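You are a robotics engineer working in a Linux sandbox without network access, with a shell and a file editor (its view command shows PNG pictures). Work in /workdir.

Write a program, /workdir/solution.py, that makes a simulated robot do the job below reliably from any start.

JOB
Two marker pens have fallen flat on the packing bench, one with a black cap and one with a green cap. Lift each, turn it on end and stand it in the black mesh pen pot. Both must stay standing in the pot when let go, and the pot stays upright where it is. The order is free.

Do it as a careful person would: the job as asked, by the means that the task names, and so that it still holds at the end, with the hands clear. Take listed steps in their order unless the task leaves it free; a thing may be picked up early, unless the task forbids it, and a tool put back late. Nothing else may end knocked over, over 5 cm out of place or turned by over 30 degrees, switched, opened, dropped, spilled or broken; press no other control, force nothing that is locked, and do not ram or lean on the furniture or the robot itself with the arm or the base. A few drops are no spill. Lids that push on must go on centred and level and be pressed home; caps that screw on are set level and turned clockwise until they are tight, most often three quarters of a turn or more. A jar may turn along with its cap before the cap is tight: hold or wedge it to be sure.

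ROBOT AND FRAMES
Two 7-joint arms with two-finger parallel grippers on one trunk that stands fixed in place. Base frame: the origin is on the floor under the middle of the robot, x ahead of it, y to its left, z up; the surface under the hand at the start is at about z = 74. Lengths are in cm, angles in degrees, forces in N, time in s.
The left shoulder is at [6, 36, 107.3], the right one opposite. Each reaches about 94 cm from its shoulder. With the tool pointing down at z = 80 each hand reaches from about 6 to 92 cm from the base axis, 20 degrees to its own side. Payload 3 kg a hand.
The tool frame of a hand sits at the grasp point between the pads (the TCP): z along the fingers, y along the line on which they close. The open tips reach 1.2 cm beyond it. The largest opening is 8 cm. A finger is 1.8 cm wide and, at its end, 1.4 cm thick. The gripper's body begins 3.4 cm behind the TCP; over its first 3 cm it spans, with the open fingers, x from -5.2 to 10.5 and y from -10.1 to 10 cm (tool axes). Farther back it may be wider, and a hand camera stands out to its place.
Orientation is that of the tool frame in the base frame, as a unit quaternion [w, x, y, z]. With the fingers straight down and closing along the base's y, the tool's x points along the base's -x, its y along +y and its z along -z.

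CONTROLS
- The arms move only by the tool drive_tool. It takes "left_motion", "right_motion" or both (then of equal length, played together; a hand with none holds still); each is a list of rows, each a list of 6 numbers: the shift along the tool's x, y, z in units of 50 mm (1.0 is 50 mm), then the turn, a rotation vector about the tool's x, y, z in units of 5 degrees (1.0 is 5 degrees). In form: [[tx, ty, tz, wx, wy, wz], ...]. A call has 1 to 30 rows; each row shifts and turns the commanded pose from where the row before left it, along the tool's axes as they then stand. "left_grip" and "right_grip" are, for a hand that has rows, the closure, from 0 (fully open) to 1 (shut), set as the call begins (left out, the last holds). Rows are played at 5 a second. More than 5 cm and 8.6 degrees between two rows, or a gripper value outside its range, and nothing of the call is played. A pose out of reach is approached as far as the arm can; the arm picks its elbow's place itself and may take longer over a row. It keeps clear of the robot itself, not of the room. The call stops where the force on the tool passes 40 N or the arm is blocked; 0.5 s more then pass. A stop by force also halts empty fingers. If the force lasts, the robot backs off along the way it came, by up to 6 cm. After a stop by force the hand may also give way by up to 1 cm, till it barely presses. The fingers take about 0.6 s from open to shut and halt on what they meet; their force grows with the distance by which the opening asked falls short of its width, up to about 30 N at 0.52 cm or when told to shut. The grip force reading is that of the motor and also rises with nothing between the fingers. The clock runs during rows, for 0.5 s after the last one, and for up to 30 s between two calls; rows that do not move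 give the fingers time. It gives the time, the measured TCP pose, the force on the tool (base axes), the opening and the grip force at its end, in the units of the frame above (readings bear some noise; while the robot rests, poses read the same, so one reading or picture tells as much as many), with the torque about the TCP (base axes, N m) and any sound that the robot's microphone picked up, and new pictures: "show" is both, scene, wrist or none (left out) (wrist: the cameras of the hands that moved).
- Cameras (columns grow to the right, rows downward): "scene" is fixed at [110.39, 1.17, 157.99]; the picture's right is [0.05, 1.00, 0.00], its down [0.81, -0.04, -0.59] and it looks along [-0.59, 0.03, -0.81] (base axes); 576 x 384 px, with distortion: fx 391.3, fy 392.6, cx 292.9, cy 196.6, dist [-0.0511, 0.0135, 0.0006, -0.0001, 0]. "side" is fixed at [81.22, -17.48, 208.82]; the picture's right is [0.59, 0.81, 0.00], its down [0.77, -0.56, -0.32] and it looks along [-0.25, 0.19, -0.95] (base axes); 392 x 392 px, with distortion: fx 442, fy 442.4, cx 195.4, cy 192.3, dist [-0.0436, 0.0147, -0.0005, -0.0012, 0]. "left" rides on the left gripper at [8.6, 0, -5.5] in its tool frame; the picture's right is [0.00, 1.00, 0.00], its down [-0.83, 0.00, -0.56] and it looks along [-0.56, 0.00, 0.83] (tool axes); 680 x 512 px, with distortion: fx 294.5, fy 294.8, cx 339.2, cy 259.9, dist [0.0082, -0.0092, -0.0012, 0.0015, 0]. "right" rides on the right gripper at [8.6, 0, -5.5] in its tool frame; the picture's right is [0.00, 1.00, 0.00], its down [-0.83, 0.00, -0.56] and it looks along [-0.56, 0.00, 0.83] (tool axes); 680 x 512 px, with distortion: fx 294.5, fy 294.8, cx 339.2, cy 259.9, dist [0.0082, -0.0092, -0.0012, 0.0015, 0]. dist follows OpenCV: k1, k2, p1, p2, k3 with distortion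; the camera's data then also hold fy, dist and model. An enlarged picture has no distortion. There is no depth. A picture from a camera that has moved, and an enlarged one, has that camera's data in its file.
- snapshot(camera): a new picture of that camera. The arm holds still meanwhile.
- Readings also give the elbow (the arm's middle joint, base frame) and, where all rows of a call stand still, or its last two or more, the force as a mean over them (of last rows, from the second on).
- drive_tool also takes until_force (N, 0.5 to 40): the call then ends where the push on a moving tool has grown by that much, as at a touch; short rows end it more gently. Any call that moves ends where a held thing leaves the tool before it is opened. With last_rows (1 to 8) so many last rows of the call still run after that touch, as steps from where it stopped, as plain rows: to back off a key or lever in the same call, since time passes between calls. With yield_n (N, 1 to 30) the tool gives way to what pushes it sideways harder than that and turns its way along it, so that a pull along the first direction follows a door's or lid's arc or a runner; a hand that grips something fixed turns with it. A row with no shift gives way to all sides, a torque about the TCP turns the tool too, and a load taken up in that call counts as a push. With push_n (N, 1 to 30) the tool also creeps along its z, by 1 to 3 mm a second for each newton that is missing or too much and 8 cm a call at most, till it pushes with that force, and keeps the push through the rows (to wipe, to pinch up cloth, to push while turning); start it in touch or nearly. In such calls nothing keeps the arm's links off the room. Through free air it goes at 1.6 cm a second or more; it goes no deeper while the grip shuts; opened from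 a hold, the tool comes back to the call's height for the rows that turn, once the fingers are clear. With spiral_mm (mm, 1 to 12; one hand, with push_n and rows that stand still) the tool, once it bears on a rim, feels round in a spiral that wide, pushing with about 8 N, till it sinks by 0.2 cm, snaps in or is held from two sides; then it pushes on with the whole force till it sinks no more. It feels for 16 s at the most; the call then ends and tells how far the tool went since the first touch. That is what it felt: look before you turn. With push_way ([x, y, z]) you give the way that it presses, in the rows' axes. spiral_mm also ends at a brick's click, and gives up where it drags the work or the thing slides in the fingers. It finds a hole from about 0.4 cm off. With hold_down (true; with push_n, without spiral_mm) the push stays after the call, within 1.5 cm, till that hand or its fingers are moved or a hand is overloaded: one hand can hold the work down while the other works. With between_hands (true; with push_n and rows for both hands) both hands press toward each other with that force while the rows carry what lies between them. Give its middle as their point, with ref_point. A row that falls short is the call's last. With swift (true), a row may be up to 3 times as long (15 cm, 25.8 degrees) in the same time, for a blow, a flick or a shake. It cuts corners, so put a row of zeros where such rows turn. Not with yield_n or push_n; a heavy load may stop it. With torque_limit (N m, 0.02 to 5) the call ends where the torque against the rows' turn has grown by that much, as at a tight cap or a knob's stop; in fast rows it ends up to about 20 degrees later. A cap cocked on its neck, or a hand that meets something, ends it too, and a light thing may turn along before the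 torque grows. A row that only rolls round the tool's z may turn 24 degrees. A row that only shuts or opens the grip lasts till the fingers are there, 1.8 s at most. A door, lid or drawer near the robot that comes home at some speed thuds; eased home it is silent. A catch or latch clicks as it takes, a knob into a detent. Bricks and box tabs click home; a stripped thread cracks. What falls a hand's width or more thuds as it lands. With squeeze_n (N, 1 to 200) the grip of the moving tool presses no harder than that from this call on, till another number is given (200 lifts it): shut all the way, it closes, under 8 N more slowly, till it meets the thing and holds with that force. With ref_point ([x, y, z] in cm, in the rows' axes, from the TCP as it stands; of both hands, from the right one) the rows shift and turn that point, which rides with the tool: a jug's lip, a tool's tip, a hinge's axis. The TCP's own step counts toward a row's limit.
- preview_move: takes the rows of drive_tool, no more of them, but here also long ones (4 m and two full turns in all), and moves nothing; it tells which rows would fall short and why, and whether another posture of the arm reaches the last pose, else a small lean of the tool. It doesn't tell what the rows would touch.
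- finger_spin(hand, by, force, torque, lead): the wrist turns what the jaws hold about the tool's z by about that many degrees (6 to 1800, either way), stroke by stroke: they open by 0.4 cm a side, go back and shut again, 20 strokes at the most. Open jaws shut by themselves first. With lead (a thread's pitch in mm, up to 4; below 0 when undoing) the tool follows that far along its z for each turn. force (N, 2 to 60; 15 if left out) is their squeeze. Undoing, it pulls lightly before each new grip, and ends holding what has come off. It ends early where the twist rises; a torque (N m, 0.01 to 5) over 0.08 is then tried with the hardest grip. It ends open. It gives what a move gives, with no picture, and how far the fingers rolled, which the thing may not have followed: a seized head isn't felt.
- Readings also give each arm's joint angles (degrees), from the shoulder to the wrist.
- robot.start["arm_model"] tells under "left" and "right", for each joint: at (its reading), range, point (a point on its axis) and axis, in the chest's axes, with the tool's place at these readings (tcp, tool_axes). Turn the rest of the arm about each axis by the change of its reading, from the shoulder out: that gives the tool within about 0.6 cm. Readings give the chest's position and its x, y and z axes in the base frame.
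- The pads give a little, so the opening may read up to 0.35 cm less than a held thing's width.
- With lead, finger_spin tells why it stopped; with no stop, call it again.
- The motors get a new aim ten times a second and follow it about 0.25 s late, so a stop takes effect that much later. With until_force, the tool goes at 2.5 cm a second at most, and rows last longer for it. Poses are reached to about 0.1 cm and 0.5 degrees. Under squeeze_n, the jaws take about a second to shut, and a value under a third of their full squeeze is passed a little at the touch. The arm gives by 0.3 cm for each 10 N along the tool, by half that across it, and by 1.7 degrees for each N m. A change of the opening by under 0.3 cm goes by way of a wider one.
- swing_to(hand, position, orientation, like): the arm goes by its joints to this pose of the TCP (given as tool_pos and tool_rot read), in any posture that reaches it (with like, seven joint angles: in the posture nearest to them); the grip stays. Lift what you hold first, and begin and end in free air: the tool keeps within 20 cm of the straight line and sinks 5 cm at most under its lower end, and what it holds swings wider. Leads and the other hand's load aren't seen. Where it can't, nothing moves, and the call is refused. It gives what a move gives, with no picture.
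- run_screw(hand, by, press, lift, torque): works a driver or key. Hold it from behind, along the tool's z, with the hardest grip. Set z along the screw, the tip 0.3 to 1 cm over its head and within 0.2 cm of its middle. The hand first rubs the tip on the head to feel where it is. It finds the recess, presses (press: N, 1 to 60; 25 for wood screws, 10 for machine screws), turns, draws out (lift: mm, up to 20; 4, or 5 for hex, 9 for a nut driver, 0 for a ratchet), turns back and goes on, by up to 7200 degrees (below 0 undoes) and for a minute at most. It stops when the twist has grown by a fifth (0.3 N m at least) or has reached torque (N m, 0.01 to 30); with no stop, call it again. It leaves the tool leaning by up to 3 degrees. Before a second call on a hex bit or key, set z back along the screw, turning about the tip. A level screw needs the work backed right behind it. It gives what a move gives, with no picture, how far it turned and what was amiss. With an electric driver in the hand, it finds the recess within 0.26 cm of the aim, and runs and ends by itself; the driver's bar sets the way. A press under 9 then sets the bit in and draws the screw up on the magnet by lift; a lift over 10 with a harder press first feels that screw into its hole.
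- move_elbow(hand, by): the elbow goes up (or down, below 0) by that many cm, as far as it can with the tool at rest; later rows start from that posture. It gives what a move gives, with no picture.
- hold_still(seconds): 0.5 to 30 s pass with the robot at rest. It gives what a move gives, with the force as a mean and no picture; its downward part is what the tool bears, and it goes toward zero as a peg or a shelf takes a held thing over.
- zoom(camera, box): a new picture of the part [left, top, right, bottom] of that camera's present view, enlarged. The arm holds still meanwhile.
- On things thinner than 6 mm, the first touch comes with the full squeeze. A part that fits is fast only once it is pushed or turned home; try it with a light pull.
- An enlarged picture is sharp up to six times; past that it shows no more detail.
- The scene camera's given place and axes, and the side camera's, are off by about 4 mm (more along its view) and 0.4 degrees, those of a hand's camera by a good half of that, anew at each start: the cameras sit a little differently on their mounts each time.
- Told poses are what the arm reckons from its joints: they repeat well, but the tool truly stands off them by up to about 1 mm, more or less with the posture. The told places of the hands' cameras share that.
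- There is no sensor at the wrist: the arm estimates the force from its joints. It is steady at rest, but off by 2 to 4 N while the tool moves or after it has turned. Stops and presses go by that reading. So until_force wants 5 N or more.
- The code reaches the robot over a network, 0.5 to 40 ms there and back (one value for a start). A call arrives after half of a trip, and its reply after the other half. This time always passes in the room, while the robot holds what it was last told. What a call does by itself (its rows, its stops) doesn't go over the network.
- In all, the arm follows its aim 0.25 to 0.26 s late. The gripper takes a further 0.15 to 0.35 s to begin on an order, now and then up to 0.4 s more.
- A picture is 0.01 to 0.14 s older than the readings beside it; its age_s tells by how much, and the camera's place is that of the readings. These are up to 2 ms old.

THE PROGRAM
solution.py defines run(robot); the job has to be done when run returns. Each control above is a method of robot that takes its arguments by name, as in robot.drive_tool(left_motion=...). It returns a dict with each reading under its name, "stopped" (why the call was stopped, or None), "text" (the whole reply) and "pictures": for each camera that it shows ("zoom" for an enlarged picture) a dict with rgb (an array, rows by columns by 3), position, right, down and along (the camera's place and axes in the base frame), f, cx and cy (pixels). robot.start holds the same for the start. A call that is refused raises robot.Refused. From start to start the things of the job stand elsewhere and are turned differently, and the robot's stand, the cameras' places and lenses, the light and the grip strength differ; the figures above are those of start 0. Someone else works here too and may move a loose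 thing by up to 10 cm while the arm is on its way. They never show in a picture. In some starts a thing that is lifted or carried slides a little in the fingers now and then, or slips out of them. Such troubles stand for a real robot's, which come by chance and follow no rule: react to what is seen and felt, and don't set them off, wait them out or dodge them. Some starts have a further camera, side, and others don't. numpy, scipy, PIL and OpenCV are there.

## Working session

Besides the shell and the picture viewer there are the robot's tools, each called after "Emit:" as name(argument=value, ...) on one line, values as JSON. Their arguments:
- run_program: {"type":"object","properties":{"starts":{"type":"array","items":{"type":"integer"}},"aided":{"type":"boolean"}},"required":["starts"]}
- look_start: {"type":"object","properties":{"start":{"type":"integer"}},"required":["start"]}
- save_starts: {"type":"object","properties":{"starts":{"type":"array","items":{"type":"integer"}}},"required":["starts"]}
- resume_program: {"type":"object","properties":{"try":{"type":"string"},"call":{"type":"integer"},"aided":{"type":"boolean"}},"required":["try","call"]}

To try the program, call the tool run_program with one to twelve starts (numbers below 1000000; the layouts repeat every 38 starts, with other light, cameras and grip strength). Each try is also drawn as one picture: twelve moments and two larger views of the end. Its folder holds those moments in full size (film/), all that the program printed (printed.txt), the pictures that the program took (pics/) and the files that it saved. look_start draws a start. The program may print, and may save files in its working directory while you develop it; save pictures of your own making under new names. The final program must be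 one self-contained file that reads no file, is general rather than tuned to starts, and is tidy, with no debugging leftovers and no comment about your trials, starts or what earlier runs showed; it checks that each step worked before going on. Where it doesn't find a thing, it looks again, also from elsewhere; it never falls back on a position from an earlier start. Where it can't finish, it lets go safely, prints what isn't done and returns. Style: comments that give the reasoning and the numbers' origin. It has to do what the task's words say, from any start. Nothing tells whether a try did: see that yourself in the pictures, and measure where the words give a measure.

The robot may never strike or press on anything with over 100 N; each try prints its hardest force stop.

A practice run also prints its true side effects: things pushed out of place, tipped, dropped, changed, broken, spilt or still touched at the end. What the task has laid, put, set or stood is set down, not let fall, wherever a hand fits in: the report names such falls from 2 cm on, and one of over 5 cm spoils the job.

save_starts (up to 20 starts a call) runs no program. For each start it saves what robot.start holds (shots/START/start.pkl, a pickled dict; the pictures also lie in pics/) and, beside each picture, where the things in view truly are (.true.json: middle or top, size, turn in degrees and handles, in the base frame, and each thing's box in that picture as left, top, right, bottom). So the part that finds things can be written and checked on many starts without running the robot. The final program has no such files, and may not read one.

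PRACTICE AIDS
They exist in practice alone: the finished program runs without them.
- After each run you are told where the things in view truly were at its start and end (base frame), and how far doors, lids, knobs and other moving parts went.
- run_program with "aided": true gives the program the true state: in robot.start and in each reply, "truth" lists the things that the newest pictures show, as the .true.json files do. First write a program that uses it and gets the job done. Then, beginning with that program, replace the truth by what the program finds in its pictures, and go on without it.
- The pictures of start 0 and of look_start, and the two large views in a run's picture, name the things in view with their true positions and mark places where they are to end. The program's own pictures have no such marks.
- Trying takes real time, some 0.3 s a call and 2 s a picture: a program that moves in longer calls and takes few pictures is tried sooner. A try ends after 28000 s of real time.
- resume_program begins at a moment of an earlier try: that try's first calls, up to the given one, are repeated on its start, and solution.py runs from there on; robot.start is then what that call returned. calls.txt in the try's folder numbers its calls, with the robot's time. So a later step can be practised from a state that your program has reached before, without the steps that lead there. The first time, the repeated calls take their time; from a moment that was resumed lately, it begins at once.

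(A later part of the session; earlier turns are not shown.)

```bash
cd /workdir; ls -R runs/002_start0 | head -50; cut -c1-600 runs/002_start0/printed.txt | grep -v '^right_\|^chest' | head -90; cat runs/002_start0/calls.txt | cut -c1-200
```

```text
runs/002_start0:
calls.txt
film
film.png
hand.pkl
pics
printed.txt
solution.py

runs/002_start0/film:
00_0s.png
01_0s.png
02_5s.png
03_5s.png
04_15s.png
05_15s.png
06_22s.png
07_22s.png
08_23s.png
09_23s.png
10_23s.png
11_23s.png

runs/002_start0/pics:
000_left.json
000_left.png
000_right.json
000_right.png
000_scene.json
000_scene.png
000_side.json
000_side.png
003_zoom.json
003_zoom.png
005_zoom.json
005_zoom.png
008_zoom.json
008_zoom.png
010_zoom.json
010_zoom.png
013_zoom.json
013_zoom.png
018_zoom.json
018_zoom.png
019_zoom.json
019_zoom.png
020_zoom.json
020_zoom.png
021_scene.json
021_scene.png
['Refused', 'start']
side time_s: 5.1
left_tool_pos: [67.98, 5.0, 105.01]
left_tool_rot: [0.293, -0.608, 0.665, -0.319]
left_force: [-4.4, -1.9, -5.7]
left_ft_torque: [0.31, -0.05, 0.4]
left_finger_gap: 7.99
left_gripper_force: 0.0
left_joint angles: [12.5, 15.4, 12.6, 113.0, -85.1, 17.4, -175.3]
left_elbow: [21.4, 30.69, 135.58]
1.64 times; it has an f, cx and cy of its own {'position': array([110.39,   1.17, 157.99]), 'right': array([0.0505, 0.9987, 0.    ]), 'down': array([ 0.8053, -0.0407, -0.5915]), 'along': array([-0.5907,  0.0299, -0.8063]), 'f': 640.4, 'cx': 269.3, 'cy': 307.7, 'age_s': 0.122, 'rgb': (384, 576, 3)} ['stopped', 'text', '1.64 times; it has an f, cx and cy of its own', 'truth', 'pictures']
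side2 time_s: 9.9
left_tool_pos: [68.01, 5.0, 105.05]
left_tool_rot: [-0.265, -0.205, 0.678, -0.654]
left_force: [1.7, -0.1, -0.4]
left_ft_torque: [-0.18, 0.01, -0.6]
left_finger_gap: 7.99
left_gripper_force: 0.1
left_joint angles: [-7.6, 33.6, 21.4, 99.1, 84.5, 78.3, -1.9]
left_elbow: [30.09, 36.21, 129.39]
1.64 times; it has an f, cx and cy of its own {'position': array([110.39,   1.17, 157.99]), 'right': array([0.0505, 0.9987, 0.    ]), 'down': array([ 0.8053, -0.0407, -0.5915]), 'along': array([-0.5907,  0.0299, -0.8063]), 'f': 643.2, 'cx': 185.4, 'cy': 219.1, 'age_s': 0.105, 'rgb': (384, 576, 3)} ['stopped', 'text', '1.64 times; it has an f, cx and cy of its own', 'truth', 'pictures']
side3 time_s: 14.8
left_tool_pos: [67.99, 5.04, 104.96]
left_tool_rot: [0.658, 0.675, 0.206, -0.264]
left_force: [0.7, 0.9, -4.3]
left_ft_torque: [0.13, -0.02, 0.27]
left_finger_gap: 7.99
left_gripper_force: 0.2
left_joint angles: [-34.5, 48.1, 57.6, 100.6, 63.6, 59.8, -177.9]
left_elbow: [31.8, 45.19, 125.1]
1.64 times; it has an f, cx and cy of its own {'position': array([110.39,   1.17, 157.99]), 'right': array([0.0505, 0.9987, 0.    ]), 'down': array([ 0.8053, -0.0407, -0.5915]), 'along': array([-0.5907,  0.0299, -0.8063]), 'f': 643.2, 'cx': 185.4, 'cy': 219.1, 'age_s': 0.104, 'rgb': (384, 576, 3)} ['stopped', 'text', '1.64 times; it has an f, cx and cy of its own', 'truth', 'pictures']
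back time_s: 17.5
left_tool_pos: [67.99, 4.96, 105.04]
left_tool_rot: [-0.275, -0.336, -0.623, 0.651]
left_force: [3.6, -0.7, -2.6]
left_ft_torque: [-0.01, 0.0, -0.43]
left_finger_gap: 7.99
left_gripper_force: 0.0
left_joint angles: [-7.2, 33.6, 20.8, 99.0, 84.6, 78.7, -92.0]
left_elbow: [30.11, 36.09, 129.28]
1.64 times; it has an f, cx and cy of its own {'position': array([110.39,   1.17, 157.99]), 'right': array([0.0505, 0.9987, 0.    ]), 'down': array([ 0.8053, -0.0407, -0.5915]), 'along': array([-0.5907,  0.0299, -0.8063]), 'f': 643.2, 'cx': 185.4, 'cy': 219.1, 'age_s': 0.115, 'rgb': (384, 576, 3)} ['stopped', 'text', '1.64 times; it has an f, cx and cy of its own', 'truth', 'pictures']
front time_s: 22.4
left_tool_pos: [68.0, 5.0, 104.99]
left_tool_rot: [0.651, 0.622, -0.335, 0.279]
left_force: [3.5, -2.0, 0.5]
left_ft_torque: [-0.33, 0.01, -0.88]
left_finger_gap: 7.99
left_gripper_force: 0.0
left_joint angles: [-3.7, 33.0, 16.4, 99.1, 86.8, 80.5, 87.3]
left_elbow: [29.91, 35.19, 129.5]
1.64 times; it has an f, cx and cy of its own {'position': array([110.39,   1.17, 157.99]), 'right': array([0.0505, 0.9987, 0.    ]), 'down': array([ 0.8053, -0.0407, -0.5915]), 'along': array([-0.5907,  0.0299, -0.8063]), 'f': 643.2, 'cx': 185.4, 'cy': 219.1, 'age_s': 0.114, 'rgb': (384, 576, 3)} ['stopped', 'text', '1.64 times; it has an f, cx and cy of its own', 'truth', 'pictures']
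tip refused it found no way there; nothing moved
{'stopped': None, 'text': 'left hand would fall short: row 1, 2 (row 1: the arm would meet the other arm; short by 18.0 cm and 0.0 degrees; no clear posture reaches the last pose from here)', 'left hand would fall short': 'row 1, 2 (row 1: the arm would meet the other arm; short by 18.0 cm and 0.0 degrees; no clear posture reaches the last pose from here)', 'truth': [{'name': 'marker pen', 'centre': [48.2, 23.3, 74.9], 'size': [13.5, 2.0, 1.8], 'yaw': 24.0, 'tilt': 0, 'foot_top_z': [74.0, 75.8]}, {'name': 'pot of pens', 'top': [84.4, 22.7, 74.4], 'size': [5.5, 5.5], 'yaw': -172.0}, {'name': 'm
{'stopped': None, 'text': 'every row is in reach', 'every row is in reach': '', 'truth': [{'name': 'marker pen', 'centre': [48.2, 23.3, 74.9], 'size': [13.5, 2.0, 1.8], 'yaw': 24.0, 'tilt': 0, 'foot_top_z': [74.0, 75.8]}, {'name': 'pot of pens', 'top': [84.4, 22.7, 74.4], 'size': [5.5, 5.5], 'yaw': -172.0}, {'name': 'marker pen', 'centre': [54.7, -24.2, 74.9], 'size': [13.5, 2.0, 1.8], 'yaw': -53.0, 'tilt': 0, 'foot_top_z': [74.0, 75.8]}, {'name': 'tare button', 'centre': [65.5, -32.0, 77.7], 'handles': [[65.5, -32.0, 78.1]], 'moves': 'slides', 'axis': [0.0, 0.0, -1.0], 'now': -0.0, 'shut_open
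{'stopped': None, 'text': 'right hand would fall short: row 2 (row 2: joint 2, 7 at its end (1 is at the shoulder); short by 0.1 cm and 50.0 degrees; another posture of the arm reaches the last pose)', 'right hand would fall short': 'row 2 (row 2: joint 2, 7 at its end (1 is at the shoulder); short by 0.1 cm and 50.0 degrees; another posture of the arm reaches the last pose)', 'truth': [{'name': 'marker pen', 'centre': [48.2, 23.3, 74.9], 'size': [13.5, 2.0, 1.8], 'yaw': 24.0, 'tilt': 0, 'foot_top_z': [74.0, 75.8]}, {'name': 'pot of pens', 'top': [84.4, 22.7, 74.4], 'size': [5.5, 5.5], 'yaw': 
taken ['stopped', 'text', 'taken', 'truth', 'pictures']
1 5.1 s swing_to
2 5.1 s zoom
3 9.9 s swing_to
4 9.9 s zoom
5 14.8 s swing_to
6 14.8 s zoom
7 17.5 s swing_to
8 17.5 s zoom
9 22.4 s swing_to
10 22.4 s zoom
11 22.5 s preview_move
12 22.5 s preview_move
13 22.5 s preview_move
14 22.5 s zoom
15 22.5 s zoom
16 22.5 s zoom
17 22.6 s snapshot
```

```bash
cd /workdir; cat > dev/hand.py <<'E'
import pickle,numpy as np,cv2
from scipy.spatial.transform import Rotation as Ro
out=pickle.load(open('runs/002_start0/hand.pkl','rb'))
ims=[]
for name,a,b in out[1:]:
    q=a['left_tool_rot'];R=Ro.from_quat(q[1:]+q[:1]).as_matrix();p=np.array(a['left_tool_pos']);c=b['pictures']['zoom']
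    ax=0 if name.startswith('side') else 1
    S=24
    zs=np.arange(-32,3,1/S); xs=np.arange(-14,14,1/S)
    Z,X=np.meshgrid(zs,xs)
    P=p+Z[...,None]*R[:,2]+X[...,None]*R[:,ax]
    d=P-c['position'];z=d@c['along']
    u=c['cx']+c['f']*(d@c['right'])/z;v=c['cy']+c['f']*(d@c['down'])/z
    im=cv2.remap(c['rgb'][...,::-1].copy(),u.astype('f'),v.astype('f'),cv2.INTER_CUBIC)
    im=(255*(im/255)**0.6).astype('uint8')
    o=im.copy()
    for k in range(-32,3,2):
        cv2.line(o,((k+32)*S,0),((k+32)*S,9999),(0,0,255),1); cv2.putText(im,str(k),((k+32)*S,12),0,0.4,(0,0,255)); cv2.putText(o,str(k),((k+32)*S,12),0,0.4,(0,0,255))
    for k in range(-14,14,2):
        cv2.line(o,(0,(k+14)*S),(9999,(k+14)*S),(0,0,255),1); cv2.putText(im,str(k),(0,(k+14)*S),0,0.4,(0,0,255)); cv2.putText(o,str(k),(0,(k+14)*S),0,0.4,(0,0,255))
    ims.append(cv2.addWeighted(im,.7,o,.3,0))
cv2.imwrite('dev/m1.png',np.vstack([np.hstack(ims[:2]),np.hstack(ims[2:])]))
z=[cv2.resize(cv2.imread(f'runs/002_start0/pics/0{k}_zoom.png'),(680,512) if k<20 else (768,512)) for k in (18,19,20)]
z[0]=(255*(z[0]/255)**0.5).astype('uint8')
cv2.imwrite('dev/m2.png',np.hstack(z))
E
python3 dev/hand.py
```

```text
(no output)
```

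View /workdir/dev/m1.png

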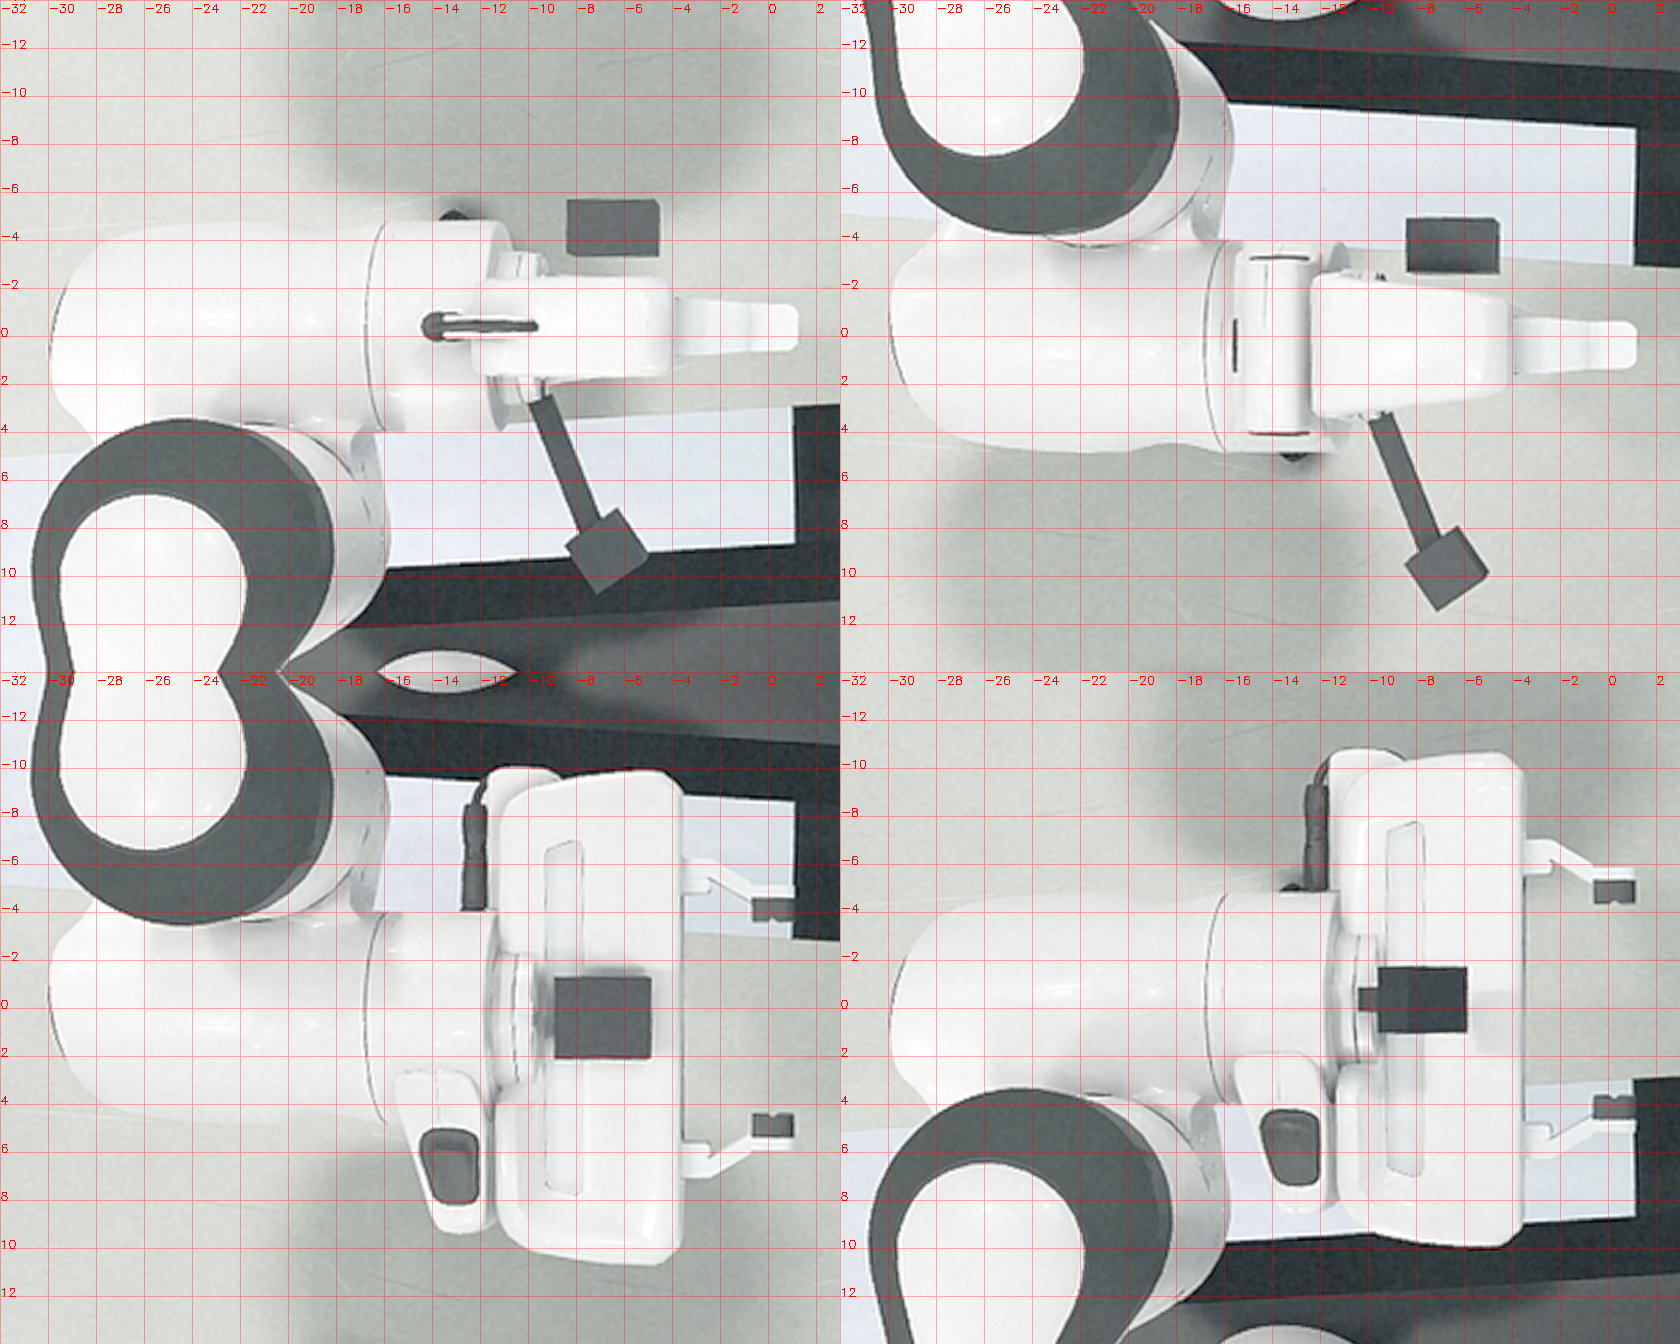

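View /workdir/dev/m2.png

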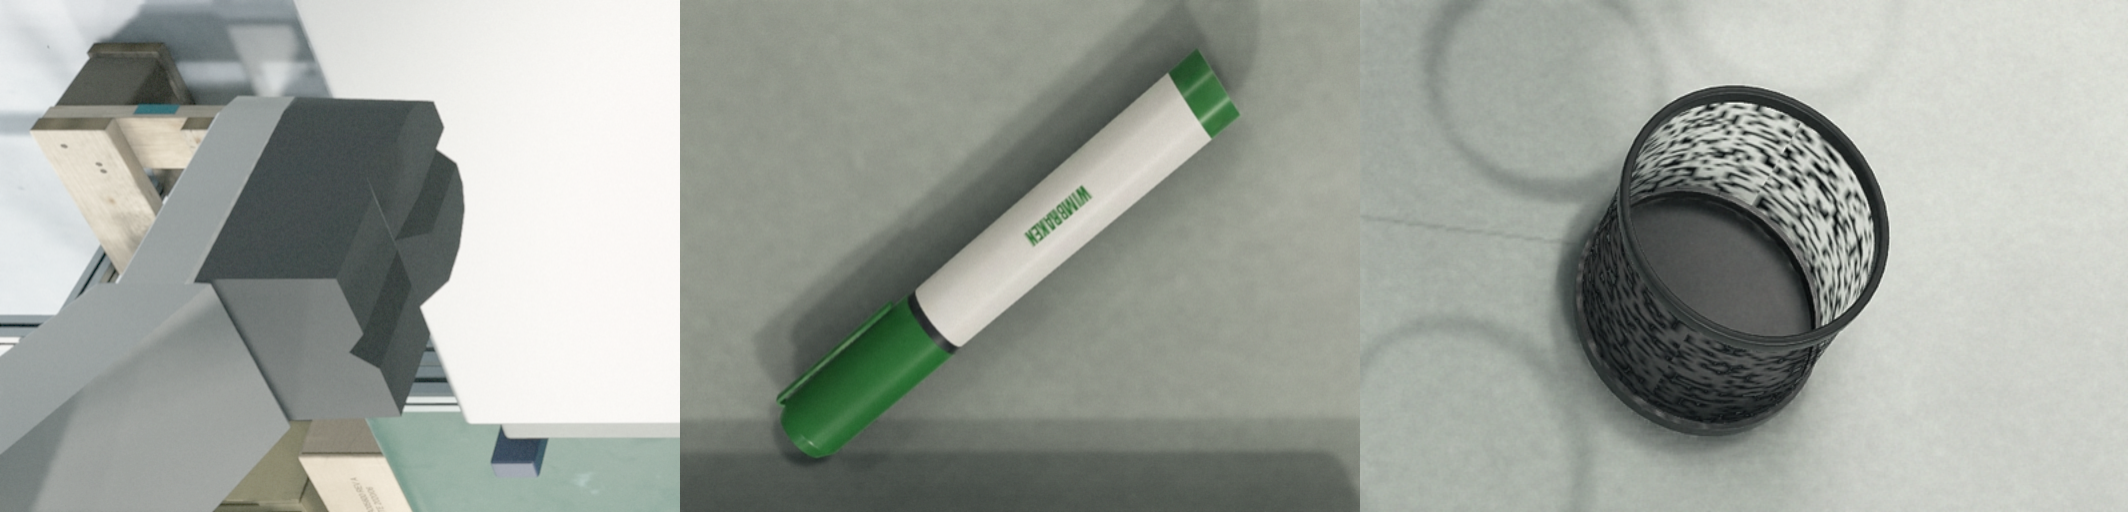

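```bash
cd /workdir; cat > solution.py <<'E'
import numpy as np, pickle
from scipy.spatial.transform import Rotation as Ro
SH={'left':np.array([6,36.]),'right':np.array([6,-36.])}
DOWN=np.diag([-1.,1,-1])
def rot(yaw,pitch): # pitch>0: fingers point towards heading
    return Ro.from_euler('ZY',[yaw,-pitch],degrees=True).as_matrix()@DOWN
def wrap(a): return (a+180)%360-180
def hd(y): return np.array([np.cos(np.radians(y)),np.sin(np.radians(y)),0])
class B:
    def __init__(s,robot):
        s.r=robot; s.last=robot.start; s.log=[]
        s.cur={h:np.r_[robot.start[h+'_tool_pos'],0,0] for h in SH}
    def pose(s,h):
        q=s.last[h+'_tool_rot']; return np.array(s.last[h+'_tool_pos']),Ro.from_quat(q[1:]+q[:1]).as_matrix()
    def go(s,h,*wps,step=4,**kw):
        p,R=s.pose(h); rows=[]; c=s.cur[h]
        for w in wps:
            w=np.array(w,float); n=int(max(np.linalg.norm(w[:3]-c[:3])/step,np.linalg.norm(w[3:]-c[3:])/7.5))+1
            for t in np.arange(1,n+1)/n:
                m=c+(w-c)*t; R2=rot(*m[3:])
                rows.append(list(np.r_[R.T@(m[:3]-p)/5,Ro.from_matrix(R.T@R2).as_rotvec(degrees=True)/5])); p,R=m[:3],R2
            c=w
        s.cur[h]=c
        if 'grip' in kw: kw[h+'_grip']=kw.pop('grip')
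        for i in range(0,len(rows),30):
            a=s.last=s.r.drive_tool(**{h+'_motion':rows[i:i+30]},**kw)
            s.log.append((h,rows[i:i+30],{k:v for k,v in a.items() if k!='pictures'}))
        print(a['time_s'],h,np.round(c,1),'err',np.round(s.pose(h)[0]-c[:3],2),a['stopped'],'q',a[h+'_joint angles'],'gap',a[h+'_finger_gap'],'F',a[h+'_force'])
        if kw.get('show'): print('      ',[(t['name'][:3],t['centre'],t['yaw'],t['tilt']) for t in a['truth'] if t['name'] in('marker pen','pen pot')])
        return a
def run(robot):
    b=B(robot)
    try: job(b,robot)
    finally: pickle.dump(b.log,open('log.pkl','wb'))
def job(b,robot):
    G=48
    for k in range(2):
        T=b.last['truth']
        pens=[t for t in T if t['name']=='marker pen' and t['centre'][2]<76]
        pot=np.array([t for t in T if t['name']=='pot of pens'][0]['top'])
        pen=pens[0]; c=np.array(pen['centre'])
        h=min(SH,key=lambda h:max(np.linalg.norm(c[:2]-SH[h])+8,np.linalg.norm(pot[:2]-SH[h])))
        o='left' if h=='right' else 'right'; sg=1 if h=='left' else -1
        b.go(o,[42,-sg*48,104,0,0])
        az=np.degrees(np.arctan2(*(c[:2]-SH[h])[::-1]))
        # heading points from free end to gripped end
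        opts=[]
        for e in (0,180):
            rel=wrap(sg*(pen['yaw']+e-az)+45)-45
            opts.append((abs(rel+45)+(100 if abs(rel)<60 and np.linalg.norm(c[:2]-SH[h])>58 else 0),az+sg*rel))
        yaw=min(opts)[1]
        g=c+hd(yaw)*4.25; g[2]=75.65
        b.go(h,[g[0],g[1],95,yaw,0],[g[0],g[1],83,yaw,G-90],grip=0.45,show='both')
        pen=min([t for t in b.last['truth'] if t['name']=='marker pen'],key=lambda t:np.linalg.norm(t['centre']-c)); c=np.array(pen['centre'])
        yaw+=wrap(2*(pen['yaw']-yaw))/2
        g=c+hd(yaw)*4.25; g[2]=75.65
        b.go(h,[g[0],g[1],78,yaw,G-90],show='both')
        b.go(h,[*g,yaw,G-90],until_force=8,step=1)
        b.go(h,[*g,yaw,G-90],grip=1,show='both')
        b.go(h,[g[0],g[1],90,yaw,G-90],show='both')
        pot=np.array([t for t in b.last['truth'] if t['name']=='pot of pens'][0]['top'])
        az=np.degrees(np.arctan2(*(pot[:2]-SH[h])[::-1]))
        lean=8 if k==0 else -3
        def tcp(foot):
            R=rot(az,G-lean); d=R@[np.sin(np.radians(G)),0,np.cos(np.radians(G))]; n=R@[np.cos(np.radians(G)),0,-np.sin(np.radians(G))]
            return [*(foot-11*d+0.75*n),az,G-lean]
        b.go(h,[g[0],g[1],98,yaw,0],tcp(pot+[0,0,14]-8*hd(az)),show='both')
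        pot=np.array([t for t in b.last['truth'] if t['name']=='pot of pens'][0]['top'])
        foot=pot+hd(az)*(0.6 if k==0 else -1.9)+[0,0,0.3]
        b.go(h,tcp(foot+[0,0,11.5]),show='both')
        b.go(h,tcp(foot+[0,0,5]),step=1.5,show='both')
        b.go(h,tcp(foot),step=1,until_force=8,show='both')
        b.go(h,tcp(foot),grip=0.62,show='both')
        b.go(h,tcp(foot+[0,0,4]-3*hd(az)),tcp(foot+[0,0,12]-6*hd(az)),step=1.5,show='both')
        b.go(h,[*(pot+[0,0,30]-10*hd(az)),az,0],grip=0,show='both')
E
```

```text
(no output)
```

Emit:
run_program(starts=[5,4,15,12], aided=true)

```text
start 5: the program crashed; ended at 7 s after 3 calls; force stops 0; side effects: none; picture: runs/003_start5/film.png
truly, at the start (base frame, cm): marker pen middle [50.2, 12.7, 74.9], turned -105.0 degrees; pot of pens top [84.4, -2.8, 74.4], turned -169.0 degrees; marker pen middle [55.3, -21.0, 74.9], turned 62.0 degrees; tare button middle [65.5, -52.0, 77.7], slid to -0.0 (shut 0.0, open 0.3); small box lid middle [70.9, 42.6, 79.5], turned to -0.0 degrees (shut 0.0, open 125.0); small box middle [73.1, 42.5, 77.5], turned -92.0 degrees; pen pot middle [84.4, -2.8, 78.9], turned -169.0 degrees; parcel scale middle [81.7, -44.5, 77.0], turned -90.0 degrees
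truly, at the end (base frame, cm): marker pen middle [50.2, 12.7, 74.9], turned -105.0 degrees; pot of pens top [84.4, -2.8, 74.4], turned -169.0 degrees; marker pen middle [55.3, -21.0, 74.9], turned 62.0 degrees; small box lid middle [70.9, 42.6, 79.5], turned to -0.0 degrees (shut 0.0, open 125.0); small box middle [73.1, 42.5, 77.5], turned -92.0 degrees; pen pot middle [84.4, -2.8, 78.9], turned -169.0 degrees; relay box middle [69.0, 61.0, 76.0], turned -82.0 degrees
truly, parts that move: tare button slides from 0 (shut) to 3 (open) mm: -0 at the start, -0 to -0 on the way, -0 at the end; small box lid turns from 0 (shut) to 125 (open) degrees: -0 at the start, -0 to -0 on the way, -0 at the end
2.4 left [ 42.  48. 104.   0.   0.] err [-0.02 -0.02 -0.03] None q [-5.7, -28.4, -12.5, 151.4, -6.8, 56.6, -13.1] gap 8.0 F [0.3, -0.7, -0.3]
6.6 right [ 51.3  16.8  83.   75.  -42. ] err [ 0.   -0.06  2.92] None q [49.5, 73.5, 11.9, 30.0, -22.4, 107.2, -19.6] gap 4.4 F [0.0, -1.7, -4.0]
       [('mar', [50.2, 12.7, 74.9], -105.0, 0), ('mar', [55.3, -21.0, 74.9], 62.0, 0), ('pen', [84.4, -2.8, 78.9], -169.0, 0)]
Traceback (most recent call last):
  File "solution.py", line 33, in run
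    try: job(b,robot)
         ~~~^^^^^^^^^
  File "solution.py", line 57, in job
    b.go(h,[g[0],g[1],78,yaw,G-90],show='both')
    ~~~~^^^^^^^^^^^^^^^^^^^^^^^^^^^^^^^^^^^^^^^
  File "solution.py", line 26, in go
    a=s.last=s.r.drive_tool(**{h+'_motion':rows[i:i+30]},**kw)
             ~~~~~~~~~~~~~~^^^^^^^^^^^^^^^^^^^^^^^^^^^^^^^^^^^
Refused: row 1 steps farther than a row can; nothing moved

start 4: the program ran to its end; ended at 60 s after 27 calls; force stops 2, the hardest at 44 N; side effects: none; picture: runs/003_start4/film.png
truly, at the start (base frame, cm): marker pen middle [74.7, 8.3, 74.9], turned 164.0 degrees; pot of pens top [68.6, -18.4, 74.4], turned -164.0 degrees; marker pen middle [54.2, -28.0, 74.9], turned -116.0 degrees; pen pot middle [68.6, -18.4, 78.9], turned -164.0 degrees
truly, at the end (base frame, cm): marker pen middle [70.2, -19.8, 81.1], turned -56.0 degrees; pot of pens top [69.0, -18.1, 74.4], turned -164.0 degrees; marker pen middle [54.2, -28.0, 74.9], turned -116.0 degrees; pen pot middle [69.0, -18.1, 78.9], turned -164.0 degrees; small box middle [73.1, 57.5, 77.5], turned -92.0 degrees
truly, parts that move: tare button slides from 0 (shut) to 3 (open) mm: -0 at the start, -0 to -0 on the way, -0 at the end
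ter the stop); the commanded pose is now the measured one q [25.6, 37.9, -4.0, 109.1, -27.2, 65.3, -21.6] gap 0.1 F [-0.8, -1.1, 0.0]
       [('mar', [70.3, -19.8, 81.1], -54.0, 77), ('mar', [54.2, -28.0, 74.9], -116.0, 0), ('pen', [69.1, -18.1, 78.9], -164.0, 0)]
44.0 right [ 56.1 -24.2  90.   64.  -42. ] err [0.19 0.12 0.03] None q [25.5, 26.6, -3.0, 108.5, -25.3, 80.4, -29.5] gap 2.14 F [0.1, -0.1, -0.6]
       [('mar', [70.2, -19.8, 81.1], -56.0, 77), ('mar', [54.2, -28.0, 74.9], -116.0, 0), ('pen', [69.0, -18.1, 78.9], -164.0, 0)]
48.4 right [ 60.  -20.6  99.3  15.9  51. ] err [-0.04 -0.01 -0.1 ] None q [60.7, 7.1, -42.0, 126.4, 162.8, 2.5, -157.1] gap 2.14 F [2.3, -1.3, 0.9]
       [('mar', [70.2, -19.8, 81.1], -56.0, 77), ('mar', [54.2, -28.0, 74.9], -116.0, 0), ('pen', [69.0, -18.1, 78.9], -164.0, 0)]
49.4 right [ 65.9 -19.   97.1  15.9  51. ] err [-0.04 -0.07  0.05] None q [52.2, 19.0, -32.4, 116.7, 146.0, 4.2, -135.0] gap 2.14 F [1.7, -1.9, 0.9]
       [('mar', [70.2, -19.8, 81.1], -56.0, 77), ('mar', [54.2, -28.0, 74.9], -116.0, 0), ('pen', [69.0, -18.1, 78.9], -164.0, 0)]
50.9 right [ 65.9 -19.   90.6  15.9  51. ] err [0.16 0.03 0.05] None q [55.7, 28.0, -37.0, 117.3, 154.2, 12.4, -137.9] gap 2.14 F [0.9, -1.0, 1.2]
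       [('mar', [70.2, -19.8, 81.1], -56.0, 77), ('mar', [54.2, -28.0, 74.9], -116.0, 0), ('pen', [69.0, -18.1, 78.9], -164.0, 0)]
53.5 right [ 65.9 -19.   85.6  15.9  51. ] err [-0.02 -0.01 -0.06] None q [55.0, 34.4, -36.4, 117.4, 158.6, 18.3, -139.7] gap 2.14 F [0.8, 0.4, 0.1]
       [('mar', [70.2, -19.8, 81.1], -56.0, 77), ('mar', [54.2, -28.0, 74.9], -116.0, 0), ('pen', [69.0, -18.1, 78.9], -164.0, 0)]
54.7 right [ 65.9 -19.   85.6  15.9  51. ] err [-0.04 -0.01 -0.06] None q [55.0, 34.4, -36.4, 117.4, 158.6, 18.3, -139.7] gap 3.03 F [0.8, 0.0, 0.0]
       [('mar', [70.2, -19.8, 81.1], -56.0, 77), ('mar', [54.2, -28.0, 74.9], -116.0, 0), ('pen', [69.0, -18.1, 78.9], -164.0, 0)]
57.3 right [ 60.1 -20.6  97.6  15.9  51. ] err [-0.08 -0.04  0.03] None q [82.2, 13.8, -62.1, 129.1, 152.3, 7.8, -139.6] gap 3.03 F [1.4, -0.6, -1.3]
       [('mar', [70.2, -19.8, 81.1], -56.0, 77), ('mar', [54.2, -28.0, 74.9], -116.0, 0), ('pen', [69.0, -18.1, 78.9], -164.0, 0)]
60.2 right [ 59.4 -20.8 104.4  15.9   0. ] err [-0.05  0.06  0.03] None q [95.9, 36.7, -90.9, 116.8, 39.5, 69.3, -27.6] gap 7.96 F [-0.4, -0.5, 0.0]
       [('mar', [70.2, -19.8, 81.1], -56.0, 77), ('mar', [54.2, -28.0, 74.9], -116.0, 0), ('pen', [69.0, -18.1, 78.9], -164.0, 0)]

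start 15: the program ran to its end; ended at 64 s after 28 calls; force stops 0; side effects: none; picture: runs/003_start15/film.png
truly, at the start (base frame, cm): marker pen middle [66.9, 16.5, 74.9], turned -165.0 degrees; pot of pens top [81.8, -18.8, 74.4], turned -137.0 degrees; marker pen middle [55.2, -26.7, 74.9], turned -111.0 degrees; tare button middle [70.5, -57.0, 77.7], slid to -0.0 (shut 0.0, open 0.3); pen pot middle [81.8, -18.8, 78.9], turned -137.0 degrees
truly, at the end (base frame, cm): marker pen middle [83.9, -18.4, 81.1], turned 12.0 degrees; pot of pens top [81.8, -18.8, 74.4], turned -137.0 degrees; marker pen middle [79.9, -19.4, 81.1], turned 11.0 degrees; pen pot middle [81.8, -18.8, 78.9], turned -137.0 degrees; small box lid middle [75.9, 41.5, 79.5], turned to -0.0 degrees (shut 0.0, open 125.0); parcel scale middle [86.7, -49.5, 77.0], turned -90.0 degrees; relay box middle [74.0, 59.9, 76.0], turned -82.0 degrees; tare button middle [70.5, -57.0, 77.7], slid to -0.0 (shut 0.0, open 0.3)
truly, parts that move: tare button slides from 0 (shut) to 3 (open) mm: -0 at the start, -0 to -0 on the way, -0 at the end; small box lid turns from 0 (shut) to 125 (open) degrees: -0 at the start, -0 to -0 on the way, -0 at the end
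right [ 56.7 -22.7  75.6  69.  -42. ] err [-0.04 -0.05  0.  ] None q [41.3, 44.7, -18.9, 106.7, -17.2, 62.5, -32.6] gap 1.62 F [-0.6, -1.1, -2.6]
       [('mar', [83.9, -18.4, 81.1], 12.0, 77), ('mar', [55.1, -26.8, 75.0], -110.0, 2), ('pen', [81.8, -18.8, 78.9], -137.0, 0)]
46.8 right [ 56.7 -22.7  90.   69.  -42. ] err [ 0.12  0.07 -0.05] None q [44.4, 28.5, -21.9, 109.1, -19.8, 75.7, -36.5] gap 1.62 F [0.8, -1.2, -1.2]
       [('mar', [83.9, -18.4, 81.1], 12.0, 77), ('mar', [55.3, -26.6, 89.2], -110.0, 2), ('pen', [81.8, -18.8, 78.9], -137.0, 0)]
50.8 right [ 72.7 -20.9  99.3  12.8  51. ] err [ 0.07 -0.01 -0.04] None q [32.1, 24.4, -12.9, 104.4, 125.1, -3.2, -116.1] gap 1.62 F [2.5, -0.5, -3.9]
       [('mar', [83.9, -18.4, 81.1], 12.0, 77), ('mar', [73.6, -20.6, 95.1], -1.0, 93), ('pen', [81.8, -18.8, 78.9], -137.0, 0)]
52.5 right [ 78.7 -19.5  97.1  12.8  51. ] err [-0.12  0.01  0.03] None q [24.2, 34.7, -4.0, 92.7, 111.3, -5.4, -104.6] gap 1.58 F [3.3, -1.6, -4.0]
       [('mar', [83.9, -18.4, 81.1], 12.0, 77), ('mar', [79.5, -19.2, 93.0], 0.0, 93), ('pen', [81.8, -18.8, 78.9], -137.0, 0)]
54.1 right [ 78.7 -19.5  90.6  12.8  51. ] err [-0.01  0.02  0.08] None q [32.9, 42.5, -17.1, 89.4, 132.1, 1.8, -118.6] gap 1.58 F [3.0, 0.5, -1.5]
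       [('mar', [83.9, -18.4, 81.1], 12.0, 77), ('mar', [79.6, -19.2, 86.5], 1.0, 93), ('pen', [81.8, -18.8, 78.9], -137.0, 0)]
56.6 right [ 78.7 -19.5  85.6  12.8  51. ] err [-0.01 -0.04 -0.02] None q [36.1, 48.5, -22.2, 88.4, 138.7, 7.0, -121.1] gap 1.58 F [0.7, -0.1, -2.5]
       [('mar', [83.9, -18.4, 81.1], 12.0, 77), ('mar', [79.5, -19.2, 81.4], 8.0, 93), ('pen', [81.8, -18.8, 78.9], -137.0, 0)]
57.9 right [ 78.7 -19.5  85.6  12.8  51. ] err [-0.04  0.04 -0.05] None q [36.8, 49.0, -22.8, 87.8, 139.3, 6.0, -121.2] gap 3.0 F [-1.2, -0.6, -1.8]
       [('mar', [83.9, -18.4, 81.1], 12.0, 77), ('mar', [80.0, -19.4, 81.2], 158.0, 89), ('pen', [81.8, -18.8, 78.9], -137.0, 0)]
60.5 right [ 72.8 -20.8  97.6  12.8  51. ] err [ 0.04 -0.11  0.04] None q [36.2, 26.4, -18.6, 104.4, 131.0, 0.1, -120.2] gap 3.0 F [1.4, 0.7, -0.8]
       [('mar', [83.9, -18.4, 81.1], 12.0, 77), ('mar', [79.9, -19.4, 81.1], 11.0, 90), ('pen', [81.8, -18.8, 78.9], -137.0, 0)]
63.5 right [ 72.  -21.  104.4  12.8   0. ] err [-0.05  0.   -0.04] None q [59.8, 40.6, -63.1, 87.8, 36.8, 74.5, -20.5] gap 7.99 F [-1.6, -0.7, -2.0]
       [('mar', [83.9, -18.4, 81.1], 12.0, 77), ('mar', [79.9, -19.4, 81.1], 11.0, 90), ('pen', [81.8, -18.8, 78.9], -137.0, 0)]

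start 12: the program ran to its end; ended at 57 s after 26 calls; force stops 0; side effects: none; picture: runs/003_start12/film.png
truly, at the start (base frame, cm): marker pen middle [66.9, 16.1, 74.9], turned -160.0 degrees; pot of pens top [84.8, -2.6, 74.4], turned 70.0 degrees; marker pen middle [49.2, -14.2, 74.9], turned -110.0 degrees; tare button middle [65.5, -52.0, 77.7], slid to -0.0 (shut 0.0, open 0.3); parcel scale middle [81.7, -44.5, 77.0], turned -90.0 degrees; pen pot middle [84.8, -2.6, 78.9], turned 70.0 degrees; small box lid middle [70.9, 46.1, 79.5], turned to -0.0 degrees (shut 0.0, open 125.0); small box middle [73.1, 46.0, 77.5], turned -92.0 degrees
truly, at the end (base frame, cm): marker pen middle [86.7, -3.5, 81.1], turned -28.0 degrees; pot of pens top [84.8, -2.6, 74.4], turned 70.0 degrees; marker pen middle [82.9, -3.3, 81.1], turned 20.0 degrees; pen pot middle [84.8, -2.6, 78.9], turned 70.0 degrees; small box lid middle [70.9, 46.1, 79.5], turned to -0.0 degrees (shut 0.0, open 125.0); small box middle [73.1, 46.0, 77.5], turned -92.0 degrees; relay box middle [69.0, 64.5, 76.0], turned -82.0 degrees
truly, parts that move: tare button slides from 0 (shut) to 3 (open) mm: -0 at the start, -0 to -0 on the way, -0 at the end; small box lid turns from 0 (shut) to 125 (open) degrees: -0 at the start, -0 to -0 on the way, -0 at the end
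0.  ] None q [32.6, 44.5, 4.9, 101.9, -25.5, 73.0, -16.2] gap 4.39 F [1.4, -1.5, 2.3]
41.3 right [ 50.7 -10.2  75.6  70.  -42. ] err [ 0.02 -0.    0.  ] None q [32.8, 44.8, 4.9, 101.4, -25.6, 73.6, -16.1] gap 1.61 F [1.4, -1.0, 0.2]
       [('mar', [86.7, -3.5, 81.1], -28.0, 77), ('mar', [49.1, -14.2, 74.9], -109.0, 1), ('pen', [84.8, -2.6, 78.9], 70.0, 0)]
42.6 right [ 50.7 -10.2  90.   70.  -42. ] err [-0.06 -0.12  0.04] None q [32.0, 28.3, 6.5, 105.2, -23.5, 85.0, -21.2] gap 1.61 F [-0.8, 1.4, -1.1]
       [('mar', [86.7, -3.5, 81.1], -28.0, 77), ('mar', [49.1, -14.3, 89.3], -109.0, 2), ('pen', [84.8, -2.6, 78.9], 70.0, 0)]
46.4 right [76.2 -6.2 99.3 23.  51. ] err [-0.05  0.03  0.08] None q [22.7, 32.3, 5.5, 106.3, 28.9, -11.1, -28.0] gap 1.61 F [0.1, 0.7, -1.2]
       [('mar', [86.7, -3.5, 81.1], -28.0, 77), ('mar', [77.0, -5.8, 95.1], 5.0, 93), ('pen', [84.8, -2.6, 78.9], 70.0, 0)]
47.3 right [81.8 -3.9 97.1 23.  51. ] err [ 0.02  0.11 -0.05] None q [27.4, 44.0, -1.2, 89.4, 27.9, -4.9, -24.9] gap 1.61 F [-0.3, -0.1, -2.6]
       [('mar', [86.7, -3.5, 81.1], -28.0, 77), ('mar', [82.7, -3.3, 92.8], 6.0, 93), ('pen', [84.8, -2.6, 78.9], 70.0, 0)]
48.9 right [81.8 -3.9 90.6 23.  51. ] err [ 0.04 -0.    0.05] None q [23.2, 51.2, 4.5, 87.3, 25.9, -10.6, -26.4] gap 1.61 F [1.7, -0.2, -2.0]
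       [('mar', [86.7, -3.5, 81.1], -28.0, 77), ('mar', [82.7, -3.4, 86.4], 7.0, 93), ('pen', [84.8, -2.6, 78.9], 70.0, 0)]
51.5 right [81.8 -3.9 85.6 23.  51. ] err [-0.07 -0.07 -0.05] None q [21.1, 57.5, 7.4, 84.4, 23.6, -14.1, -26.6] gap 1.61 F [-1.5, -0.3, 0.1]
       [('mar', [86.7, -3.5, 81.1], -28.0, 77), ('mar', [82.6, -3.5, 81.3], 7.0, 93), ('pen', [84.8, -2.6, 78.9], 70.0, 0)]
52.7 right [81.8 -3.9 85.6 23.  51. ] err [-0.03  0.04 -0.04] None q [21.3, 57.6, 7.2, 84.2, 23.7, -14.0, -26.5] gap 3.1 F [-1.7, -1.0, -1.1]
       [('mar', [86.7, -3.5, 81.1], -28.0, 77), ('mar', [82.7, -3.3, 81.2], 2.0, 92), ('pen', [84.8, -2.6, 78.9], 70.0, 0)]
55.2 right [76.3 -6.2 97.6 23.  51. ] err [ 0.04 -0.02 -0.02] None q [20.8, 34.4, 7.2, 106.1, 25.9, -12.6, -26.2] gap 3.1 F [-0.3, 0.0, 0.1]
       [('mar', [86.7, -3.5, 81.1], -28.0, 77), ('mar', [82.9, -3.3, 81.1], 20.0, 90), ('pen', [84.8, -2.6, 78.9], 70.0, 0)]
57.3 right [ 75.6  -6.5 104.4  23.    0. ] err [0.01 0.01 0.02] None q [36.8, 45.0, -24.1, 58.5, 17.3, 79.6, -6.8] gap 8.0 F [-1.7, 1.1, -0.2]
       [('mar', [86.7, -3.5, 81.1], -28.0, 77), ('mar', [82.9, -3.3, 81.1], 20.0, 90), ('pen', [84.8, -2.6, 78.9], 70.0, 0)]
```

```bash
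cd /workdir; sed -n 1,32p runs/003_start4/printed.txt | cut -c1-330; ls runs/003_start15/pics | grep png | tr '\n' ' '
```

```text
1.6 right [ 42. -48. 104.   0.   0.] err [ 0.02  0.05 -0.01] None q [-7.1, -28.1, -11.0, 151.2, -6.1, 56.6, -13.5] gap 7.99 F [-1.2, -1.2, -0.7]
9.4 left [  70.6    9.5   83.  -196.   -42. ] err [-0.04  0.01 -0.13] None q [42.4, 45.9, -27.1, 113.2, -28.8, -20.3, -135.0] gap 4.39 F [-0.2, -3.9, -0.4]
       [('mar', [74.7, 8.3, 74.9], 164.0, 0), ('mar', [54.2, -28.0, 74.9], -116.0, 0), ('pen', [68.6, -18.4, 78.9], -164.0, 0)]
10.3 left [  70.6    9.5   78.  -196.   -42. ] err [ 0.02 -0.05 -0.01] None q [43.3, 53.9, -28.0, 109.5, -25.9, -24.0, -134.0] gap 4.39 F [0.4, -3.5, 1.0]
       [('mar', [74.7, 8.3, 74.9], 164.0, 0), ('mar', [54.2, -28.0, 74.9], -116.0, 0), ('pen', [68.6, -18.4, 78.9], -164.0, 0)]
11.8 left [  70.6    9.5   75.6 -196.   -42. ] err [-0.    0.05  0.  ] None q [43.8, 58.0, -28.6, 107.5, -23.9, -26.1, -133.6] gap 4.39 F [0.2, -1.0, 0.4]
13.1 left [  70.6    9.5   75.6 -196.   -42. ] err [ 0.03  0.01 -0.01] None q [43.4, 57.7, -28.2, 107.3, -24.7, -25.3, -133.6] gap 1.94 F [0.8, -1.2, -0.6]
       [('mar', [74.7, 8.3, 74.9], 164.0, 1), ('mar', [54.2, -28.0, 74.9], -116.0, 0), ('pen', [68.6, -18.4, 78.9], -164.0, 0)]
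14.4 left [  70.6    9.5   90.  -196.   -42. ] err [-0.01  0.02 -0.02] None q [39.1, 34.8, -24.0, 116.0, -36.7, -13.5, -132.9] gap 1.94 F [0.5, -1.5, -0.2]
       [('mar', [74.7, 8.3, 89.3], 164.0, 1), ('mar', [54.2, -28.0, 74.9], -116.0, 0), ('pen', [68.6, -18.4, 78.9], -164.0, 0)]
20.7 left [ 63.2 -13.7  99.4 -41.   40. ] err [-0.1  -0.05  0.08] None q [49.4, 29.5, -7.3, 105.1, 17.7, 5.8, -13.9] gap 1.94 F [0.0, 1.1, -1.8]
       [('mar', [63.0, -13.8, 95.1], -41.0, 82), ('mar', [54.2, -28.0, 74.9], -116.0, 0), ('pen', [68.6, -18.4, 78.9], -164.0, 0)]
21.9 left [ 69.6 -19.3  97.2 -41.   40. ] err [0.05 0.08 0.01] None q [48.4, 46.3, -8.7, 80.0, 15.9, 14.4, -10.1] gap 1.94 F [0.3, 0.6, -1.6]
       [('mar', [69.7, -19.3, 92.8], -41.0, 82), ('mar', [54.2, -28.0, 74.9], -116.0, 0), ('pen', [68.6, -18.4, 78.9], -164.0, 0)]
23.4 left [ 69.6 -19.3  90.7 -41.   40. ] err [ 0.01  0.02 -0.03] None q [47.0, 52.6, -6.5, 78.7, 16.0, 9.1, -11.2] gap 1.94 F [1.7, 1.6, -1.8]
       [('mar', [69.7, -19.3, 86.3], -43.0, 82), ('mar', [54.2, -28.0, 74.9], -116.0, 0), ('pen', [68.6, -18.4, 78.9], -164.0, 0)]
25.9 left [ 69.6 -19.3  85.7 -41.   40. ] err [ 0.03 -0.01 -0.02] None q [45.9, 58.4, -5.0, 76.0, 15.9, 5.9, -11.6] gap 1.94 F [-1.9, 0.2, 1.1]
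       [('mar', [69.7, -19.4, 81.2], -43.0, 82), ('mar', [54.2, -28.0, 74.9], -116.0, 0), ('pen', [68.6, -18.4, 78.9], -164.0, 0)]
27.2 left [ 69.6 -19.3  85.7 -41.   40. ] err [ 0.01 -0.03 -0.03] None q [46.0, 58.4, -5.0, 76.0, 16.2, 6.0, -11.1] gap 3.03 F [-1.0, -0.7, 0.7]
       [('mar', [70.1, -19.9, 81.1], -42.0, 76), ('mar', [54.2, -28.0, 74.9], -116.0, 0), ('pen', [68.6, -18.4, 78.9], -164.0, 0)]
29.7 left [ 65.1 -15.4  97.7 -41.   40. ] err [-0.11  0.02 -0.04] None q [49.1, 35.2, -7.4, 98.4, 18.7, 6.9, -14.2] gap 3.03 F [-1.6, -0.8, -0.7]
       [('mar', [70.1, -19.9, 81.1], -42.0, 76), ('mar', [54.2, -28.0, 74.9], -116.0, 0), ('pen', [68.6, -18.4, 78.9], -164.0, 0)]
31.5 left [ 61.1 -11.8 104.4 -41.    0. ] err [-0.   -0.02  0.01] None q [51.7, 36.1, -15.4, 71.6, 9.2, 73.4, -4.7] gap 7.96 F [-1.6, 1.1, 1.1]
       [('mar', [70.1, -19.9, 81.1], -42.0, 76), ('mar', [54.2, -28.0, 74.9], -116.0, 0), ('pen', [68.6, -18.4, 78.9], -164.0, 0)]
36.0 left [ 42.  48. 104.   0.   0.] err [-0.05 -0.11  0.28] None q [23.3, -35.9, -39.4, 149.9, -25.2, 61.9, 2.4] gap 7.96 F [-1.8, 1.4, 2.6]
39.5 right [ 56.1 -24.2  83.   64.  -42. ] err [-0.03 -0.01  0.12] None q [25.5, 33.3, -3.5, 109.2, -25.8, 72.8, -26.5] gap 4.39 F [-0.3, -1.7, -2.0]
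       [('mar', [70.1, -19.9, 81.1], -42.0, 76), ('mar', [54.2, -28.0, 74.9], -116.0, 0), ('pen', [68.6, -18.4, 78.9], -164.0, 0)]
40.6 right [ 56.1 -24.2  78.   64.  -42. ] err [0.15 0.05 1.49] stopped in row 2 (right hand): the force on the tool passed its limit at 40 N (the readings are from after the stop); the commanded pose is now the measured one q [25.5, 37.8, -3.6, 107.9, -26.3, 69.8, -24.8] gap 4.39 F [0.1, -0.5, -0.1]
       [('mar', [70.1, -19.9, 81.1], -44.0, 76), ('mar', [54.2, -28.0, 74.9], -116.0, 0), ('pen', [68.7, -18.4, 78.9], -164.0, 0)]
41.8 right [ 56.1 -24.2  75.6  64.  -42. ] err [0.1  0.05 3.58] stopped in row 1 (right hand): the force on the tool changed by as much as was asked; the commanded pose now lies on the row's line, as far along as the tool got q [25.4, 38.0, -3.6, 108.1, -26.3, 69.2, -24.6] gap 4.39 F [1.1, 0.1, 2.3]
42.7 right [ 56.1 -24.2  75.6  64.  -42. ] err [0.73 0.26 2.88] stopped in row 1 (right hand): the force on the tool passed its limit at 44 N (the readings are from after the stop); the commanded pose is now the measured one q [25.6, 37.9, -4.0, 109.1, -27.2, 65.3, -21.6] gap 0.1 F [-0.8, -1.1, 0.0]
       [('mar', [70.3, -19.8, 81.1], -54.0, 77), ('mar', [54.2, -28.0, 74.9], -116.0, 0), ('pen', [69.1, -18.1, 78.9], -164.0, 0)]
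000_left.png 000_right.png 000_scene.png 000_side.png 002_right.png 002_scene.png 003_right.png 003_scene.png 004_right.png 004_scene.png 006_right.png 006_scene.png 007_right.png 007_scene.png 008_right.png 008_scene.png 009_right.png 009_scene.png 010_right.png 010_scene.png 011_right.png 011_scene.png 012_right.png 012_scene.png 013_right.png 013_scene.png 014_right.png 014_scene.png 015_right.png 015_scene.png 017_right.png 017_scene.png 018_right.png 018_scene.png 020_right.png 020_scene.png 021_right.png 021_scene.png 022_right.png 022_scene.png 023_right.png 023_scene.png 024_right.png 024_scene.png 025_right.png 025_scene.png 026_right.png 026_scene.png 027_right.png 027_scene.png 028_right.png 028_scene.png 
```

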